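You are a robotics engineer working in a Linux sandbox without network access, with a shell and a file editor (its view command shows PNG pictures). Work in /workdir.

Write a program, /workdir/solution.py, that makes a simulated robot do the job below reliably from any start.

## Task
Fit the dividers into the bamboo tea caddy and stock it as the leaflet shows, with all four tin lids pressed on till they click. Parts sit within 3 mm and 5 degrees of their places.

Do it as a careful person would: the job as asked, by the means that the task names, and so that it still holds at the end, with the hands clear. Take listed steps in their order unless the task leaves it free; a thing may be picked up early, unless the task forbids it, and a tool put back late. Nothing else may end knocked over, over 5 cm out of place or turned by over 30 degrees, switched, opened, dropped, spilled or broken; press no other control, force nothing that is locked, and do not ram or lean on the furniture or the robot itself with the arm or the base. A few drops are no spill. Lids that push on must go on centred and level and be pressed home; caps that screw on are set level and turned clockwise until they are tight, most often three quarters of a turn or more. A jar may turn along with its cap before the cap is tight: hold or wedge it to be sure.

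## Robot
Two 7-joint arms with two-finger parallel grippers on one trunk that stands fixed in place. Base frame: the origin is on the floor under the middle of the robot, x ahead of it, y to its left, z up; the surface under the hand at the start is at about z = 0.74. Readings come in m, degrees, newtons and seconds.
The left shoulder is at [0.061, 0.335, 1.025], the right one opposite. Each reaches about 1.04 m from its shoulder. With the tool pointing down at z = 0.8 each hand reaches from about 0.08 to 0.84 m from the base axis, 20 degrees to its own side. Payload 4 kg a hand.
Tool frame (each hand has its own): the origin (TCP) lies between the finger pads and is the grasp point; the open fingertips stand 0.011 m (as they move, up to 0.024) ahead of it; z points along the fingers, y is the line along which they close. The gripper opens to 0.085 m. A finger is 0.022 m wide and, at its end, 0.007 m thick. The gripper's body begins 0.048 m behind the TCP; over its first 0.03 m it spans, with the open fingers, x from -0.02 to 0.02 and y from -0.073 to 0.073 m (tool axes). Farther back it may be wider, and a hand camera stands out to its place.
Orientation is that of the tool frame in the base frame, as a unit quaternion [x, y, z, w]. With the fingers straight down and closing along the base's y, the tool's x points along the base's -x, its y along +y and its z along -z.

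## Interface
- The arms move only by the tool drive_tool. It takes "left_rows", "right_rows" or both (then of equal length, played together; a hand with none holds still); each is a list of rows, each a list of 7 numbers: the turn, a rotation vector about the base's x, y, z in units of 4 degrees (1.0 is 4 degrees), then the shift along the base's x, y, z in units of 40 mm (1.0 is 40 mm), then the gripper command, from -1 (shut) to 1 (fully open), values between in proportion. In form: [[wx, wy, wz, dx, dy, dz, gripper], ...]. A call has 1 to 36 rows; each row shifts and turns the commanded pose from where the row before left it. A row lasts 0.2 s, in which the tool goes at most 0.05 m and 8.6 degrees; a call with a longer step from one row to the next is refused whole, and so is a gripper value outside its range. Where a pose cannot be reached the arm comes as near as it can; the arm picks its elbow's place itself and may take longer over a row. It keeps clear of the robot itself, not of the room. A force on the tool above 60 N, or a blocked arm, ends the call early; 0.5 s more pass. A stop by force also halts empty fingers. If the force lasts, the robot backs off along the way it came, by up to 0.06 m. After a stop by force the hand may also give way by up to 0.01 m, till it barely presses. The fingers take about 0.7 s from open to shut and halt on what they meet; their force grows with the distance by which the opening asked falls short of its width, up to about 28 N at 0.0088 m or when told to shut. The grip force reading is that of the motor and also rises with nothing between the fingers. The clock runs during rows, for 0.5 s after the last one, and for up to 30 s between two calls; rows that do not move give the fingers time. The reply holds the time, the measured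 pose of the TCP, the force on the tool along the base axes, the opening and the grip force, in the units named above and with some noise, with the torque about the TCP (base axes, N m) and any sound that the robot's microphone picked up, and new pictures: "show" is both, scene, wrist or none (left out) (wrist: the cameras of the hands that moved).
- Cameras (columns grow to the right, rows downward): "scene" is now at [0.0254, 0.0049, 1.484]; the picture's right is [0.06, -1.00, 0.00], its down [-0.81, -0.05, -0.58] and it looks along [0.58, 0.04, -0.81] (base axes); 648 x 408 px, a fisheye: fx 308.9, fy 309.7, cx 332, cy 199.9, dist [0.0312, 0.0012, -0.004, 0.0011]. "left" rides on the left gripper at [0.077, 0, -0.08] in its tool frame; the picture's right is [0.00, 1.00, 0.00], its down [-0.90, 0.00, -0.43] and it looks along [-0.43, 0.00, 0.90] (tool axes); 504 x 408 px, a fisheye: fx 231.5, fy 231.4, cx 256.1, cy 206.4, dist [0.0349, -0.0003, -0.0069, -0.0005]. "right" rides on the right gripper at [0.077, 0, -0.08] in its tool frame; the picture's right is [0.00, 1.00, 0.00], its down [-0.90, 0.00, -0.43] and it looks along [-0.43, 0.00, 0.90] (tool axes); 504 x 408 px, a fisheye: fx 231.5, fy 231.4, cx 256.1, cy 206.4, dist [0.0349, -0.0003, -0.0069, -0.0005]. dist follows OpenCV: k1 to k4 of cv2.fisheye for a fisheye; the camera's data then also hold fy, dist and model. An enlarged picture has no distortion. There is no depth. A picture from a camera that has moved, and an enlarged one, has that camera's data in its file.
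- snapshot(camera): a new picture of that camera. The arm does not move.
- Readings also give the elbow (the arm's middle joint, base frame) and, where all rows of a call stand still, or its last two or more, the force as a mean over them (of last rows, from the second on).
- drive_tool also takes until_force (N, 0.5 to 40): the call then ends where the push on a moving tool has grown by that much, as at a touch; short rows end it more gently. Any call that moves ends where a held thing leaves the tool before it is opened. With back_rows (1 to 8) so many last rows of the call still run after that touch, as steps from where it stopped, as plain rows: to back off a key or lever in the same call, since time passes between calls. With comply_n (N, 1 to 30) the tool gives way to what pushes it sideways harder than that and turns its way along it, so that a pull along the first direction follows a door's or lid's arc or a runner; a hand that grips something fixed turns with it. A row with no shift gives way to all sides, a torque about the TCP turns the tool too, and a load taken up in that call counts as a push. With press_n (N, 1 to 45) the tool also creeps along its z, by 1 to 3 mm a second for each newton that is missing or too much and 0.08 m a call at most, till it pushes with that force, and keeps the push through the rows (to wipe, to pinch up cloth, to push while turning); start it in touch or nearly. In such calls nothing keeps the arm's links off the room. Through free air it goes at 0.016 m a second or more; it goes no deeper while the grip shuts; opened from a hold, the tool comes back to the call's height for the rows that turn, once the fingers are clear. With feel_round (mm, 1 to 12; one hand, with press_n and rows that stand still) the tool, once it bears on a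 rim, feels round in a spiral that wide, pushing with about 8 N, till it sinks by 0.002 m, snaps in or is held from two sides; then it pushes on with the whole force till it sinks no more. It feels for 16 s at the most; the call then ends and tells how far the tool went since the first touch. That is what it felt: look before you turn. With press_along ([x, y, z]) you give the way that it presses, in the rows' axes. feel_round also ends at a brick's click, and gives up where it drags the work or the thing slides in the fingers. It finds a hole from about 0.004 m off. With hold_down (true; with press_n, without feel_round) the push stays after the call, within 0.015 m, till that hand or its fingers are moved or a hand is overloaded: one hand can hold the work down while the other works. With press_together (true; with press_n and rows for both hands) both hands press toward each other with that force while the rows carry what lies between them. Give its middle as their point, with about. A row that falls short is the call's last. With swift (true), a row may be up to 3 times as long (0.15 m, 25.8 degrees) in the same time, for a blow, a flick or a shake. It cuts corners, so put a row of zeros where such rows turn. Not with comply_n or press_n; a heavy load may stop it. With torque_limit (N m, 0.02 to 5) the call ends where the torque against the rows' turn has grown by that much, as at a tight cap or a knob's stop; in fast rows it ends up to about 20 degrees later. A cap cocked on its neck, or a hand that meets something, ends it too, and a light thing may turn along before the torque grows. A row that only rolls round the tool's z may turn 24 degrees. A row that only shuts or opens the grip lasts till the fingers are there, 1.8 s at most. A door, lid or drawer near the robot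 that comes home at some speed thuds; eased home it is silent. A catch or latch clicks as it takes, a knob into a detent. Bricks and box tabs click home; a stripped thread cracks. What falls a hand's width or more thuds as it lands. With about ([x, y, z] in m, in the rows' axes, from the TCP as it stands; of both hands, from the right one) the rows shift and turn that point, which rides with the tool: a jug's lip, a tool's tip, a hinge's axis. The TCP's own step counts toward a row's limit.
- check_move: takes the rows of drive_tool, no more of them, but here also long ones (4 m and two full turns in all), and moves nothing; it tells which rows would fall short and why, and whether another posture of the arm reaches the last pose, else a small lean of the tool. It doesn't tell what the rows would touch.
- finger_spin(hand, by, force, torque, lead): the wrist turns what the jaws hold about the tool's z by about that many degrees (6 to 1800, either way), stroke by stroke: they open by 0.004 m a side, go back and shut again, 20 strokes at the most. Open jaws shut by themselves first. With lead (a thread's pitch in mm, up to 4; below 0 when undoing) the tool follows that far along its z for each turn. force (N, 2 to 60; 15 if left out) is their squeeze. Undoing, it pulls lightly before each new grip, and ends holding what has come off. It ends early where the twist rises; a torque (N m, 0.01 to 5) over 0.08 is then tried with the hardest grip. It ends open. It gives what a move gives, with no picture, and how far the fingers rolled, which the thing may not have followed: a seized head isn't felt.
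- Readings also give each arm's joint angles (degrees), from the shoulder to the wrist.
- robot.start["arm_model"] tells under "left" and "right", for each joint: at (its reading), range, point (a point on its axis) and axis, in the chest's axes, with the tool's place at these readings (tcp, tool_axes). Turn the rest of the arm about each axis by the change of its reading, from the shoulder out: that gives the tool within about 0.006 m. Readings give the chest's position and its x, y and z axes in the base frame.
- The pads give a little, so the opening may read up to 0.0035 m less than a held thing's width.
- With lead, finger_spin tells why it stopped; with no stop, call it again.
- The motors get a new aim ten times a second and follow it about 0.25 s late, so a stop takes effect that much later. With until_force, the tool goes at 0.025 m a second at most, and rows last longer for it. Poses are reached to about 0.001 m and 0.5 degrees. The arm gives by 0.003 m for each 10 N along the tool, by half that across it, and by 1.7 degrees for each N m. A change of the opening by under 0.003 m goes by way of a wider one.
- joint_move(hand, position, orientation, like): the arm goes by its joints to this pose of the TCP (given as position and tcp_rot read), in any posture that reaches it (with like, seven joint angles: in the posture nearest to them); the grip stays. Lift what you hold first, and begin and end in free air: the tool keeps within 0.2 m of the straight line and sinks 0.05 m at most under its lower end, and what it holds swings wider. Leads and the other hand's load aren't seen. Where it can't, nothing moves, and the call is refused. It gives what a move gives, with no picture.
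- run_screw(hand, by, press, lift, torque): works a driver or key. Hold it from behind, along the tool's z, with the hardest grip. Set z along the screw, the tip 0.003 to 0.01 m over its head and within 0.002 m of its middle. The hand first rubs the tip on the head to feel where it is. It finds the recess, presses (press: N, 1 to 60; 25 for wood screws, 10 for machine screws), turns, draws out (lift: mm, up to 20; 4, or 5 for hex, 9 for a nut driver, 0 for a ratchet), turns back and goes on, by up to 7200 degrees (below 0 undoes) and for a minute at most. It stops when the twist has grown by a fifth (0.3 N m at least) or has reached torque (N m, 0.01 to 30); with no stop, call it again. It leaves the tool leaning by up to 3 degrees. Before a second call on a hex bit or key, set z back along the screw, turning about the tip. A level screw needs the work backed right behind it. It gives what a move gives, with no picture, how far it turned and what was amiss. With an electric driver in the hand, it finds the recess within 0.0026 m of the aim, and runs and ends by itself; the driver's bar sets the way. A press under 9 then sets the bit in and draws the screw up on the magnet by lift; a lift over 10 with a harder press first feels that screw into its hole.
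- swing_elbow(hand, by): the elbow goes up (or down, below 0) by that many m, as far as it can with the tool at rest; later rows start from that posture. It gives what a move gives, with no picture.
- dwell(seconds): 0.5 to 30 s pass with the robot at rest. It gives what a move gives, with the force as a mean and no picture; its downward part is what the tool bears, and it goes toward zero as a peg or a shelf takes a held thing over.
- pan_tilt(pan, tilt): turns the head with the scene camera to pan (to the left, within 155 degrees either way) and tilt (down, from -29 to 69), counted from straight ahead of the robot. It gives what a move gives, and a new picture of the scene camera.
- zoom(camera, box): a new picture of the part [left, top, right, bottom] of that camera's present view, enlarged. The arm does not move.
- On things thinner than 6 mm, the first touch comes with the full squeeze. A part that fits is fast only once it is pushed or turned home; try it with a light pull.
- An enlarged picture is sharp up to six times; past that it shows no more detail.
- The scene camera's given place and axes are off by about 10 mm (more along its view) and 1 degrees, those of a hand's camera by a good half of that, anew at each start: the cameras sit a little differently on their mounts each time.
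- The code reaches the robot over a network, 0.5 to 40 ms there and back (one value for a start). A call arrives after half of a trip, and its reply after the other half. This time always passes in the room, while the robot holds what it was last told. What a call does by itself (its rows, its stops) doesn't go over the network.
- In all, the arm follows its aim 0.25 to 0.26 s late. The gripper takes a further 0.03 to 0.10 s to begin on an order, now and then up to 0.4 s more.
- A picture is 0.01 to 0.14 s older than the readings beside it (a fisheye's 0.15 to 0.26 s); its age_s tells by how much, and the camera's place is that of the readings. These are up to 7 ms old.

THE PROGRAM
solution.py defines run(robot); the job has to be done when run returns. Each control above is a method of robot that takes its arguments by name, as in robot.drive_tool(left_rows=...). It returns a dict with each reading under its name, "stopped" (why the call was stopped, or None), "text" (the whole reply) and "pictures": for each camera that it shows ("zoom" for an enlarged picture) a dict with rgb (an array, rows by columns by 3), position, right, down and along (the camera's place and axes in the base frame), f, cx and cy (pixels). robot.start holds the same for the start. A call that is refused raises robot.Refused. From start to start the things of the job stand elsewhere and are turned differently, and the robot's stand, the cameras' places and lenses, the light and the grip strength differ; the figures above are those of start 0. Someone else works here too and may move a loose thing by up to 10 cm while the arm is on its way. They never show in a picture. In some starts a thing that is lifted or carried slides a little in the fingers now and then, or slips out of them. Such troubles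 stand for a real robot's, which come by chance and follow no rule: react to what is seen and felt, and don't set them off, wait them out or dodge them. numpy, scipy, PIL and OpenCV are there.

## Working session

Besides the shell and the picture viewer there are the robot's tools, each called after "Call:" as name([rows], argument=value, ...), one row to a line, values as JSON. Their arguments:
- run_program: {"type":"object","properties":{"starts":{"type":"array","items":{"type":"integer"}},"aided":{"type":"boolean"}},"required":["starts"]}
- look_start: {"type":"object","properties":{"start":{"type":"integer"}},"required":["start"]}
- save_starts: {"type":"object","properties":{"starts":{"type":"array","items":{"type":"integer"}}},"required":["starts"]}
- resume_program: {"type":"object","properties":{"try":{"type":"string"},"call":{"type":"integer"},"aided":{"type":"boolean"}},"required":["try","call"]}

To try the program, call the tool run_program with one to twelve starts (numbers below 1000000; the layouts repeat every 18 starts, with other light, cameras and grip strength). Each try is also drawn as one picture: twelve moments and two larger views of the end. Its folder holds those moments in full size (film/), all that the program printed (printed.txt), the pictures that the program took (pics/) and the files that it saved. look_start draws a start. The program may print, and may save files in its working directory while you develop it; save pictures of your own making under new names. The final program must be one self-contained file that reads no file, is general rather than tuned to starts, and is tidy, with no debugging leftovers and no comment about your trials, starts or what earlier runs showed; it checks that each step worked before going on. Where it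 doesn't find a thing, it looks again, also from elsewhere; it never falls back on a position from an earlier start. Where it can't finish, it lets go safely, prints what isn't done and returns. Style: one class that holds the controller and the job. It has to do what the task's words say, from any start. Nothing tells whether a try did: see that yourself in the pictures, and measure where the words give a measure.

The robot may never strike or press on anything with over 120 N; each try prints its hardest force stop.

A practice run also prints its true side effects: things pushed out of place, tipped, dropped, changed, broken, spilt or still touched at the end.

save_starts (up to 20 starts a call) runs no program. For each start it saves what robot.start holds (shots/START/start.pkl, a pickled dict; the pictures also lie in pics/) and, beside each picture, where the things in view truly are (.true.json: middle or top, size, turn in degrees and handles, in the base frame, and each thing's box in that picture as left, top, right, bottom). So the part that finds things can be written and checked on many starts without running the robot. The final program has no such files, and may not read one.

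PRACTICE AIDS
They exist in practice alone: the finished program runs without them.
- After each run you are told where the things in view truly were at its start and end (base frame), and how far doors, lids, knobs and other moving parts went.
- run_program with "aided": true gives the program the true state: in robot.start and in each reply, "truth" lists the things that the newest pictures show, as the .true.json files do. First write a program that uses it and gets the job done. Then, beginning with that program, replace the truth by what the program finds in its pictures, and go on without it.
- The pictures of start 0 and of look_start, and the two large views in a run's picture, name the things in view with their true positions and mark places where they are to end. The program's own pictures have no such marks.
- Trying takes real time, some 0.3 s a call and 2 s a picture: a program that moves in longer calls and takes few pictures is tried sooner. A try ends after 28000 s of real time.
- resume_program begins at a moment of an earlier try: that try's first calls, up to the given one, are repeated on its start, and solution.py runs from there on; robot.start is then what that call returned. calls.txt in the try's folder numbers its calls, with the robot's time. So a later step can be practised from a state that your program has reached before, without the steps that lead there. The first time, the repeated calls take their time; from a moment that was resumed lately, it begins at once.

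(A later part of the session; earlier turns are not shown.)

```bash
cd /workdir && wc -l main.py && cat main.py | sed -n 1,520p
```

```text
1036 main.py
"""Fits the dividers into the bamboo tea caddy and stocks it as the leaflet shows.

Lengths are in metres and angles in degrees. A thing's frame lies in the middle of its
underside. A hand's frame lies at the TCP, with x toward its camera and z toward the wrist.
A station is a pose of the hand, written as [x, y, z, heading, lean].
"""
from functools import lru_cache
from types import SimpleNamespace as NS

import cv2
import numpy as np
from scipy.ndimage import gaussian_filter1d
from scipy.optimize import least_squares
from scipy.spatial.transform import Rotation

EX, EY, UP = np.eye(3)


# ---------------------------------------------------------------- frames

def frame(position=(0, 0, 0), yaw=0., pitch=0.):
    cy, sy, cp, sp = np.cos(np.radians(yaw)), np.sin(np.radians(yaw)), np.cos(np.radians(pitch)), np.sin(np.radians(pitch))
    x, y, z = position
    return np.array([[cy * cp, -sy, cy * sp, x], [sy * cp, cy, sy * sp, y], [-sp, 0, cp, z], [0, 0, 0, 1]])


def nudge(step):
    """The frame for a small step: three shifts in millimetres, then a rotation vector."""
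    F = frame(np.asarray(step[:3]) / 1000)
    F[:3, :3] = Rotation.from_rotvec(step[3:], degrees=True).as_matrix()
    return F


def inverse(F):
    return np.linalg.inv(F)


def apply(F, points):
    return np.asarray(points) @ F[:3, :3].T + F[:3, 3]


def yaw_of(F):
    return np.degrees(np.arctan2(F[1, 0], F[0, 0]))


def tilt_of(F):
    return np.degrees(np.arccos(min(F[2, 2], 1)))


def wrap(angle, period=360):
    return (angle + period / 2) % period - period / 2


def hand_frame(station):
    return frame(station[:3], station[3], -station[4])


# ---------------------------------------------------------------- shapes
# A wire is an array of edge points, each with its place, its direction and two face normals.
# A point shows as an edge where exactly one of its two faces is turned toward the camera.

def edges(points, along, face=UP, other=-UP):
    return np.stack(np.broadcast_arrays(points, along, face, other), 1).astype(float)


def line(a, b, face=UP, other=-UP, step=.003):
    a, b = np.array(a, float), np.array(b, float)
    length = np.linalg.norm(b - a)
    n = max(1, round(length / step))
    return edges(a + np.outer((np.arange(n) + .5) / n, b - a), (b - a) / length, face, other)


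def rectangle(hx, hy, z, foot=False, step=.003):
    corners = np.array([[hx, -hy, z], [hx, hy, z], [-hx, hy, z], [-hx, -hy, z]])
    return np.vstack([line(a, b, *((out, 0 * UP) if foot else (UP, -UP)), step)
                      for a, b, out in zip(corners, np.roll(corners, -1, 0), (EX, EY, -EX, -EY))])


def circle(r, z, foot=False, x=0., n=60):
    angle = np.arange(n) * 2 * np.pi / n
    out = np.c_[np.cos(angle), np.sin(angle), np.zeros(n)]
    return edges(out * r + [x, 0, z], np.cross(UP, out), *((out, 0 * UP) if foot else (UP, -UP)))


def patch(inner, outer, z):
    return np.vstack([circle(r, z, n=16) for r in np.linspace(inner, outer, 3)])


def posts(hx, hy, top, step):
    return np.vstack([line([a * hx, b * hy, 0], [a * hx, b * hy, top], a * EX, b * EY, step) for a in (1, -1) for b in (1, -1)])


def flanks(r, bottom, top, step=.005):
    out = circle(1, 0, n=72)[:, 0]
    return np.vstack([line(r * (a + b) / 2 + bottom * UP, r * (a + b) / 2 + top * UP, a, b, step)
                      for a, b in zip(out, np.roll(out, 1, 0))])


def block(x, y, z, radius=0.):
    """A solid from its three spans; the radius rounds its upright edges."""
    lo, hi = np.sort([x, y, z]).T
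    return NS(middle=(lo + hi) / 2, half=(hi - lo) / 2, radius=radius)


def drum(r, bottom, top, x=0.):
    return block((x - r, x + r), (-r, r), (bottom, top), r)


def skin(solid, step):
    """Points all over the surface of a solid."""
    axes = [np.linspace(-h, h, int(np.ceil(2 * h / step)) + 1) for h in solid.half]
    points = np.stack(np.meshgrid(*axes), -1).reshape(-1, 3)
    points = points[np.isclose(abs(points), solid.half).any(1)]
    if solid.radius:
        points[:, :2] *= solid.radius / np.maximum(np.linalg.norm(points[:, :2], axis=1, keepdims=True), solid.radius)
    return points + solid.middle


def distance(points, F, solid):
    """How far each point lies outside a solid of a thing at F."""
    q = abs(apply(inverse(F), points) - solid.middle) - solid.half + [solid.radius, solid.radius, 0]
    side = np.hypot(*np.maximum(q[:, :2], 0).T) + np.minimum(q[:, :2].max(1), 0) - solid.radius
    return np.hypot(np.maximum(side, 0), np.maximum(q[:, 2], 0)) + np.minimum(np.maximum(side, q[:, 2]), 0)


# ---------------------------------------------------------------- the robot

SHOULDER = {'left': np.array([.06, .33, 1.025]), 'right': np.array([.06, -.33, 1.025])}
OTHER, SIDE = {'left': 'right', 'right': 'left'}, {'left': 1, 'right': -1}
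UPPER_ARM, FOREARM, HAND = .4208, .3143, .3095
REACH = .722                 # shoulder to wrist, a little short of the straight arm
OPEN = .085
TOOL = np.diag([1., -1., -1., 1.])
HAND_BODY = [block((-.02, .02), (-.073, .073), (.05, .095)), drum(.0375, .09, .13), drum(.048, .13, .31),
             block((-.056, -.03), (-.018, .018), (.078, .125)), block((.03, .098), (-.018, .018), (.076, .12)),
             block((0, .08), (-.045, .045), (.13, .17))]


def fingertip(gap):
    """How far the fingertips stand ahead of the TCP."""
    return np.sqrt(.0575 ** 2 - (gap / 2 - .0057) ** 2) - .033


def fingers(gap):
    tip, inner = -fingertip(gap), gap / 2
    return [block((-x, x), (side * y0, side * y1), (z0, z1)) for side in (1, -1) for x, y0, y1, z0, z1 in (
        (.011, inner, inner + .008, tip, tip + .04), (.011, inner, inner + .014, tip + .006, tip + .045),
        (.018, inner, inner + .033, tip + .042, tip + .065), (.02, 0, inner + .033, .049, .09))]


@lru_cache
def hand_skin(*gaps):
    return np.vstack([skin(s, .008) for gap in gaps for s in fingers(gap)] + [skin(s, .016) for s in HAND_BODY])


def wrist_of(station):
    return apply(hand_frame(station), HAND * UP)


def bearing(hand, point):
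    x, y, _ = point - SHOULDER[hand]
    return np.degrees(np.arctan2(y, x))


def station_of(hand, F):
    ahead = bearing(hand, apply(F, HAND * UP))
    heading = np.degrees(np.arctan2(-F[0, 1], F[1, 1]))
    return np.array([*F[:3, 3], ahead + wrap(heading - ahead), np.degrees(np.arcsin(F[2, 0]))])


def within_reach(hand, station):
    """The station, drawn in level toward the shoulder as far as the arm needs."""
    arm = wrist_of(station) - SHOULDER[hand]
    excess = 1 - np.sqrt(REACH ** 2 - arm[2] ** 2) / np.hypot(*arm[:2])
    return station - np.r_[arm[:2] * max(excess, 0), 0, 0, 0]


def strain(hand, station):
    """How near a station is to the limits of the arm; infinite beyond them."""
    wrist = wrist_of(station)
    arm = wrist - SHOULDER[hand]
    length, twist = np.linalg.norm(arm), abs(station[3] - bearing(hand, wrist))
    if not .28 < length < REACH + 1e-6 or twist > 150 or wrist[0] < .22:
        return np.inf
    slope = np.arcsin(arm[2] / length) - np.arccos((FOREARM ** 2 + length ** 2 - UPPER_ARM ** 2) / (2 * FOREARM * length))
    forearm = np.r_[np.cos(slope) * arm[:2] / np.hypot(*arm[:2]), np.sin(slope)]
    bend = np.degrees(np.arccos(-forearm @ hand_frame(station)[:3, 2]))
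    return np.inf if bend > 110 else (twist / 150) ** 4 + max(length - .69, 0) / .04 + max(20 - bend, 0) / 10


def column(hand, station, top):
    """The way up from a station to a height: straight while the arm reaches, then drawn in."""
    heights = np.linspace(station[2], max(top, station[2]), int(max(top - station[2], 0) / .012) + 2)
    return [within_reach(hand, np.r_[station[:2], z, station[3:]]) for z in heights]


def blend(a, b, t, pull=0.):
    """A station between two others. The wrist goes straight, or in a bow pulled toward the robot."""
    station = a + t * (b - a)
    station[:2] += (wrist_of(a) + t * (wrist_of(b) - wrist_of(a)) - wrist_of(station))[:2]
    station[0] -= pull * np.sin(np.pi * t)
    return station


def paced(way, step, eased=False):
    """Stations along a way, one for each row, at most a step apart."""
    way = np.array(way)
    moves = np.diff(way, axis=0)
    rows = np.maximum(np.linalg.norm(moves[:, :3], axis=1) / step, np.linalg.norm(moves[:, 3:], axis=1) / 8)
    done = np.r_[0, np.cumsum(rows + 1e-9)]
    count = int(done[-1] * 1.34) + 2 if eased else int(done[-1]) + 1
    t = np.arange(1, count + 1) / count
    if eased:
        t = np.where(t < .25, 8 / 3 * t ** 2, np.where(t > .75, 1 - 8 / 3 * (1 - t) ** 2, 4 / 3 * t - 1 / 6))
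    return list(np.stack([np.interp(t * done[-1], done, values) for values in way.T], 1))


# ---------------------------------------------------------------- the things
# A colour is (hue, hue tolerance, least and most saturation, least and most brightness).
# A cue is (wire, colour, sign): a level wire that lies on an edge (no colour), on that colour, or off it.

TABLE = .74
RIM, FLOOR, PITCH, RING = .044, .008, .069, .174
BROWN, WALNUT, POWDER = (23, 12, .25, .7, .2, .68), (20, 14, .28, 1, 0, .62), (15, 14, .2, .65, .1, .5)
WHITE, STEEL, STICKS = (0, 180, 0, .18, .72, 1), (0, 180, 0, .16, .3, 1), (40, 8, .27, .7, .1, .9)


def cue(wire, colour=None, sign=1):
    return NS(wire=wire, colour=colour, sign=sign)


def tin(body, powder):
    rim = np.vstack([circle(.0285, .062), circle(.0255, .062)])
    return NS(family='tin', turn=0, height=.062, width=.057, depth=.015, squeeze=.01, offsets=[0], solids=[drum(.0285, 0, .062)],
              cues=[cue(rim), cue(circle(.027, .062), body), cue(patch(.004, .014, .052), powder)],
              wire=np.vstack([rim, circle(.0285, 0, True), flanks(.0285, 0, .062)]))


def packet(colour):
    top = rectangle(.028, .028, .115)
    return NS(family='packet', turn=90, height=.115, width=.056, depth=.028, squeeze=.007, offsets=[0],
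              solids=[block((-.028, .028), (-.028, .028), (0, .115))], cues=[cue(top), cue(patch(.008, .024, .115), colour)],
              wire=np.vstack([top, rectangle(.028, .028, 0, True), posts(.028, .028, .115, .005)]))


def divider(half, offsets, slots):
    top = rectangle(half, .0025, .044)
    cues = [cue(top), cue(line([-half, 0, .044], [half, 0, .044]), BROWN), cue(line([-half, 0, .02], [half, 0, .02]), WALNUT)]
    for side in (1, -1):
        cues += [cue(line([side * (half + a), 0, .044], [side * (half + a + .012), 0, .044]), WALNUT, sign) for a, sign in ((-.014, 1), (.004, -1))]
    ends = [line([x, -.0012, .044], [x, .0012, .044], step=.0004) for x in (half, -half, *slots)]
    return NS(family='divider', turn=180, height=.044, width=.005, depth=.022, squeeze=.01, offsets=offsets, cues=cues,
              solids=[block((-half, half), (-.0025, .0025), (0, .044))],
              wire=np.vstack([top, rectangle(half, .0025, 0, True), posts(half, .0025, .044, .0015), *ends]))


def lid():
    return NS(family='lid', turn=0, height=.023, width=.018, depth=.0145, squeeze=.01, offsets=[0],
              solids=[drum(.0285, 0, .0055), drum(.009, .0055, .023)],
              cues=[cue(circle(.0285, .0055)), cue(circle(.009, .018)), cue(patch(.002, .006, .018), BROWN), cue(patch(.018, .025, .0055), STEEL)],
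              wire=np.vstack([circle(.0285, .0055), flanks(.009, .008, .02, .002)]))


def pot():
    return NS(family='pot', turn=0, height=.098, width=.04, depth=.056, squeeze=.01, offsets=[0],
              solids=[drum(.02, 0, .06), drum(.013, .06, .098)],
              cues=[cue(circle(.0115, .097)), cue(circle(.0195, .06)), cue(patch(.003, .011, .097), STICKS), cue(patch(.002, .009, .08), STICKS),
                    cue(circle(.0165, .06), (0, 180, 0, 1, 0, .45))],
              wire=np.vstack([circle(.0195, .06), circle(.0115, .097, n=30), circle(.02, 0, True), flanks(.02, 0, .06)]))


def caddy():
    rim = np.vstack([rectangle(.1455, .0765, RIM, step=.004), rectangle(.1355, .0665, RIM, step=.004)])
    walls = [block((s * .1355, s * .1455), (-.0765, .0765), (0, RIM)) for s in (1, -1)]
    walls += [block((-.1455, .1455), (s * .0665, s * .0765), (0, RIM)) for s in (1, -1)]
    bamboo = np.vstack([rectangle(.14, .071, RIM), rectangle(.1, .03, RIM)])
    return NS(family='caddy', turn=180, wire=rim, cues=[cue(rim), cue(bamboo, (33, 8, .4, .8, .4, 1))],
              ring=np.vstack([circle(.021, .023, x=RING), circle(.0257, .026, x=RING)]),
              solids=[*walls, block((-.1355, .1355), (-.0665, .0665), (0, FLOOR)), drum(.026, 0, .026, RING)])


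def leaflet():
    def across(t):
        return line([.147 * t, -.2125, .005 + .265 * t], [.147 * t, .2125, .005 + .265 * t], step=.006)
    sides = [line([0, y, .005], [.147, y, .27], step=.006) for y in (-.2125, .2125)]
    return NS(family='leaflet', turn=360, wire=np.vstack([across(0), across(1), *sides]),
              cues=[cue(across(0)), cue(across(1))] + [cue(across(t), WHITE) for t in (.3, .6, .95)],
              solids=[block((.147 * k / 8, .16), (-.215, .215), (.27 * k / 8, .27 * (k + 1) / 8)) for k in range(8)])


KINDS = {
    'caddy': caddy(), 'leaflet': leaflet(),
    'red packet': packet((0, 10, .55, 1, .4, 1)), 'green packet': packet((128, 22, .45, 1, .25, 1)),
    'yellow packet': packet((52, 12, .55, 1, .6, 1)), 'purple packet': packet((275, 22, .4, 1, .3, 1)),
    'black tin': tin((0, 180, 0, .4, 0, .3), POWDER), 'blue tin': tin((218, 16, .22, 1, .2, 1), (0, 180, 0, .2, .65, 1)),
    'orange tin': tin((21, 8, .5, 1, .4, 1), POWDER), 'pink tin': tin((-8, 18, .17, .6, .5, 1), (45, 40, 0, .33, .65, 1)),
    'lid': lid(), 'stirrer pot': pot(),
    'long divider': divider(.139, [0], [x + d for x in (-PITCH, PITCH) for d in (-.004, .004)]),
    'short divider': divider(.07, [.024, -.024], []),
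}

# The leaflet's steps in their order: what goes where in the caddy's frame, whose x points at the ring.
CELLS = PITCH * np.array([-1.5, -.5, .5, 1.5])
STEPS = [('long divider', frame([0, 0, FLOOR])),
         *[('short divider', frame([x, 0, FLOOR], 90)) for x in (-PITCH, 0, PITCH)],
         *[(f'{c} tin', frame([x, -PITCH / 2, FLOOR])) for c, x in zip(('black', 'blue', 'orange', 'pink'), CELLS)],
         *[('lid', frame([x, -PITCH / 2, FLOOR + .059])) for x in CELLS],
         *[(f'{c} packet', frame([x, PITCH / 2, FLOOR])) for c, x in zip(('red', 'green', 'yellow', 'purple'), CELLS)],
         ('stirrer pot', frame([RING, 0, FLOOR]))]


# ---------------------------------------------------------------- pictures

def project(view, points, camera=None):
    F = view.F if camera is None else camera
    v = (points - F[:3, 3]) @ F[:3, :3]
    if view.dist is None:
        return v[..., :2] / np.maximum(v[..., 2:], 1e-3) * view.f + view.c
    r = np.hypot(v[..., 0], v[..., 1]) + 1e-12
    angle = np.arctan2(r, v[..., 2])
    bent = angle * np.polyval([*view.dist[::-1], 1], np.minimum(angle ** 2, 2))
    return v[..., :2] * (bent / r)[..., None] * view.f + view.c


def sample(image, pixels):
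    grid = pixels.reshape(len(pixels), -1, 2).astype(np.float32)
    return cv2.remap(image, grid, None, cv2.INTER_LINEAR, borderMode=cv2.BORDER_REPLICATE).reshape(*pixels.shape[:-1], -1)


def visible(view, points, solids, margin):
    """Which points lie in the picture, hidden neither by the fingers nor by the solids."""
    pixels = project(view, points)
    seen = (pixels > 5).all(1) & (pixels < np.array(view.rgb.shape[1::-1]) - 6).all(1)
    if view.dist is not None:
        seen &= np.hypot(*(pixels - view.c).T) < 1.06 * view.f[0]
    for F, solid, grow in [(*s, 0) for s in view.fingers] + [(*s, margin) for s in solids]:
        into = inverse(F)
        eye = apply(into, view.F[:3, 3])
        ray = apply(into, points[seen]) - eye + 1e-9
        a, b = ((solid.middle + s * (solid.half + grow) - eye) / ray for s in (1, -1))
        enter, leave = np.minimum(a, b).max(1), np.maximum(a, b).min(1)
        seen[seen] = (enter > leave) | (enter > 1) | (leave < 0)
    return seen


def trace(view, wire, F, spread, solids):
    """Where a wire's edges should show in a view, and how each of the six small steps shifts them."""
    points = apply(F, wire[:, 0])
    along, face, other = (wire[:, 1:] @ F[:3, :3].T).swapaxes(0, 1)
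    eye = view.F[:3, 3] - points
    keep = ((face * eye).sum(1) > 0) != ((other * eye).sum(1) > 0)
    keep[keep] = visible(view, points[keep], solids, .002)
    if keep.sum() < 8:
        return None
    local, pixels = wire[keep, 0], project(view, points[keep])
    tangent = project(view, points[keep] + along[keep] * 1e-4) - pixels
    tangent /= np.linalg.norm(tangent, axis=1, keepdims=True) + 1e-12
    normal = tangent[:, ::-1] * [1, -1]
    shifts = [((project(view, apply(F @ nudge(step), local)) - pixels) * normal).sum(1) * 100 for step in np.diag(spread) / 100]
    return NS(view=view, local=local, pixels=pixels, tangent=tangent, normal=normal, shifts=np.stack(shifts, 1))


def contrast(track, reach):
    """The strength of an edge across each traced point, at every half pixel out to the reach."""
    across = np.arange(-2 * reach - 2, 2 * reach + 3)[:, None, None] / 2
    beside = np.array([[-1.5], [0], [1.5]])
    pixels = track.pixels[:, None, None] + across * track.normal[:, None, None] + beside * track.tangent[:, None, None]
    colours = sample(track.view.rgb, pixels).mean(2)
    return np.linalg.norm(colours[:, 4:] - colours[:, :-4], axis=2)


def nearest_edges(strength, guess):
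    """For each point, the offset in pixels of the edge nearest to the guess, and its weight."""
    offsets = (np.arange(strength.shape[1]) - strength.shape[1] // 2) / 2
    inner = strength[:, 1:-1]
    peak = (inner >= strength[:, 2:]) & (inner > strength[:, :-2])
    i = (peak * inner * np.exp(-((offsets[1:-1] - guess[:, None]) / 2.1) ** 2)).argmax(1)
    k = np.arange(len(strength))
    a, b, c = strength[k, i], strength[k, i + 1], strength[k, i + 2]
    found = offsets[i + 1] + np.clip((a - c) / np.minimum(a - 2 * b + c, -1e-6) / 4, -.5, .5)
    return found, peak[k, i] * b ** 2 / (b ** 2 + 150) / (1 + ((found - guess) / .6) ** 2)


def best_step(strength, shifts, reach):
    """A coarse-to-fine random search for the step that lays most points on edges."""
    random = np.random.default_rng(0)
    every = len(strength) // 400 + 1
    gain, shifts = strength[::every] / (strength[::every] + 20), shifts[::every]
    pool = np.zeros((1, 6))
    for scale, count in ((1.2, 4000), (.5, 2000), (.25, 1500), (.12, 1000), (.06, 600), (.03, 600)):
        blurred = gaussian_filter1d(gain, np.clip(scale * reach / 4, .5, 4), axis=1)
        pool = np.vstack([pool, random.choice(pool, count) + scale * random.normal(size=(count, 6)) * shifts.any(0)])
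        index = np.clip(2 * (pool @ shifts.T + reach) + .5, 0, 4 * reach).astype(int)
        score = blurred[np.arange(len(gain)), index].mean(1) - .002 * (pool ** 2).sum(1)
        pool = pool[np.argsort(-score)[:25]]
    return pool[0]


def fit(wire, F, views, spread, solids=()):
    """Lays a wire on the edges in the views. The spread is how far off F may be, as a step of nudge."""
    spread, total = np.array(spread, float), np.zeros(6)
    for stage in range(3):
        tracks = [t for t in (trace(v, wire, F, spread, list(solids)) for v in views) if t]
        if not tracks:
            return NS(F=F, quality=0., count=0, tracks=[])
        shifts = np.vstack([t.shifts for t in tracks])
        reach = 5 if stage else int(np.clip(3 * np.linalg.norm(shifts, axis=1).max(), 5, 70))
        strength = np.vstack([contrast(t, reach) for t in tracks])
        step = np.zeros(6) if stage else best_step(strength, shifts, reach)
        for _ in range(4):
            found, weight = nearest_edges(strength, shifts @ step)
            step = np.linalg.solve(shifts.T @ (shifts * weight[:, None]) + np.eye(6), shifts.T @ (weight * found) - total)
        total += step
        F = F @ nudge(step * spread)
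    cuts = np.cumsum([len(t.local) for t in tracks])[:-1]
    for t, offset, w in zip(tracks, np.split(found, cuts), np.split(weight, cuts)):
        t.found, t.weight = t.pixels + offset[:, None] * t.normal, w
    return NS(F=F, quality=weight.mean(), count=len(weight), tracks=tracks)


def likeness(hsv, colour):
    hue, tolerance, s0, s1, v0, v1 = colour
    h, s, v = np.moveaxis(hsv, -1, 0)
    off = np.maximum.reduce([(abs(wrap(h - hue)) - tolerance) / 8, (s0 - s) / .1, (s - s1) / .1, (v0 - v) / .1, (v - v1) / .1])
    return np.clip(1 - off, 0, 1)


def level_grid(area, z, cell):
    y, x = np.mgrid[area[1]:area[3]:cell, area[0]:area[2]:cell]
    return np.dstack([x, y, np.full_like(x, z)])


def from_above(view, grid, solids):
    """A view redrawn on a level grid: each cell's weight, its colour, and its edge as a doubled angle."""
    coarse = grid[1::3, 1::3]
    eye = view.F[:3, 3] - coarse
    weight = np.clip(eye[..., 2] / np.linalg.norm(eye, axis=2) - .3, 0, 1) ** 3
    weight[weight > 0] *= visible(view, coarse[weight > 0], solids, .006)
    rgb = sample(view.rgb, project(view, grid))
    gx, gy = cv2.Scharr(rgb, -1, 1, 0) / 16, cv2.Scharr(rgb, -1, 0, 1) / 16
    edge = np.dstack([(gx * gx - gy * gy).sum(2), 2 * (gx * gy).sum(2)])
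    return NS(weight=cv2.resize(weight.astype(np.float32), grid.shape[1::-1])[..., None], hsv=cv2.cvtColor(rgb / 255, cv2.COLOR_RGB2HSV),
              edge=edge / (np.linalg.norm(edge, axis=2, keepdims=True) + 600))


def search(kind, views, area, z, solids=(), cell=.002, yaws=None):
    """The likeliest upright place of a kind of thing in an area. What no view shows scores one half."""
    drawn, maps = {}, []
    for c in kind.cues:
        height = c.wire[0, 0, 2]
        if height not in drawn:
            drawn[height] = [from_above(v, level_grid(area, z + height, cell), list(solids)) for v in views]
        total = sum(d.weight for d in drawn[height]) + 1e-4
        if c.colour:
            maps.append(.5 + c.sign * sum(d.weight * (likeness(d.hsv, c.colour)[..., None] - .5) for d in drawn[height]) / total)
        else:
            maps.append(np.dstack([.5e-4 / total, sum(d.weight * d.edge for d in drawn[height]) / total]))
    size = max(np.hypot(*c.wire[:, 0, :2].T).max() for c in kind.cues)
    r = int(size / cell) + 2
    best = NS(score=-1.)
    for yaw in np.arange(0, max(kind.turn, 1), np.degrees(1.5 * cell / size)) if yaws is None else yaws:
        score = 1.
        for c, layers in zip(kind.cues, maps):
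            at = np.round(apply(frame(yaw=yaw), c.wire[:, 0]) / cell).astype(int) + r
            tx, ty, _ = apply(frame(yaw=yaw), c.wire[:, 1]).T
            match = 0.
            for layer, value in zip(cv2.split(layers), (1., ty * ty - tx * tx, -2 * tx * ty)):
                kernel = np.zeros((2 * r + 1, 2 * r + 1), np.float32)
                np.add.at(kernel, (at[:, 1], at[:, 0]), value / len(at))
                match = match + cv2.filter2D(layer, -1, kernel, borderType=cv2.BORDER_CONSTANT)
            score = score * np.maximum(match, 0)
        i, j = np.unravel_index(score.argmax(), score.shape)
        if score[i, j] ** (1 / len(maps)) > best.score:
            best = NS(score=score[i, j] ** (1 / len(maps)), F=frame([area[0] + j * cell, area[1] + i * cell, z], yaw))
    return best


def around(F, radius):
    x, y = F[:2, 3]
    return x - radius, y - radius, x + radius, y + radius


def grasp_of(kind, lean, offset):
    """The hand's frame in the frame of a thing that it grips from above."""
    slope = np.sin(np.radians(lean))
    tip = [offset + .008 * slope, 0, kind.height - kind.depth + .011 * abs(slope)]
    return frame(tip, pitch=-lean) @ frame(fingertip(kind.width) * UP)


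# ---------------------------------------------------------------- the job

class TeaCaddyJob:
    """A step that fails raises RuntimeError and is tried again; a thing that is nowhere raises LookupError."""

    LEANS = (0, 10, 20, 30, 40)
    CLEAR = .145              # over the table: what moves above this passes over everything but the leaflet
    RISE = .052               # straight travel that frees a part from the caddy, or the fingers from a part
    TABLE_AREA = (.2, -.74, 1.1, .84)

    def __init__(self, robot):
        self.robot = robot
        self.now = robot.start
        self.mount = {camera: np.eye(4) for camera in ('left', 'right', 'scene')}
        self.gap = {hand: OPEN for hand in SHOULDER}
        self.aim, self.parked = {}, set()
        self.table = TABLE
        self.things = []
        self.caddy = self.held = None

    # ------------------------------------------------------------ moving

    def pose(self, hand):
        F = frame(self.now[hand + '_position'])
        F[:3, :3] = Rotation.from_quat(self.now[hand + '_tcp_rot']).as_matrix()
        return F @ TOOL

    def station(self, hand):
        return station_of(hand, self.aim[hand])

    def drive(self, hand, stations, rest=0, **options):
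```

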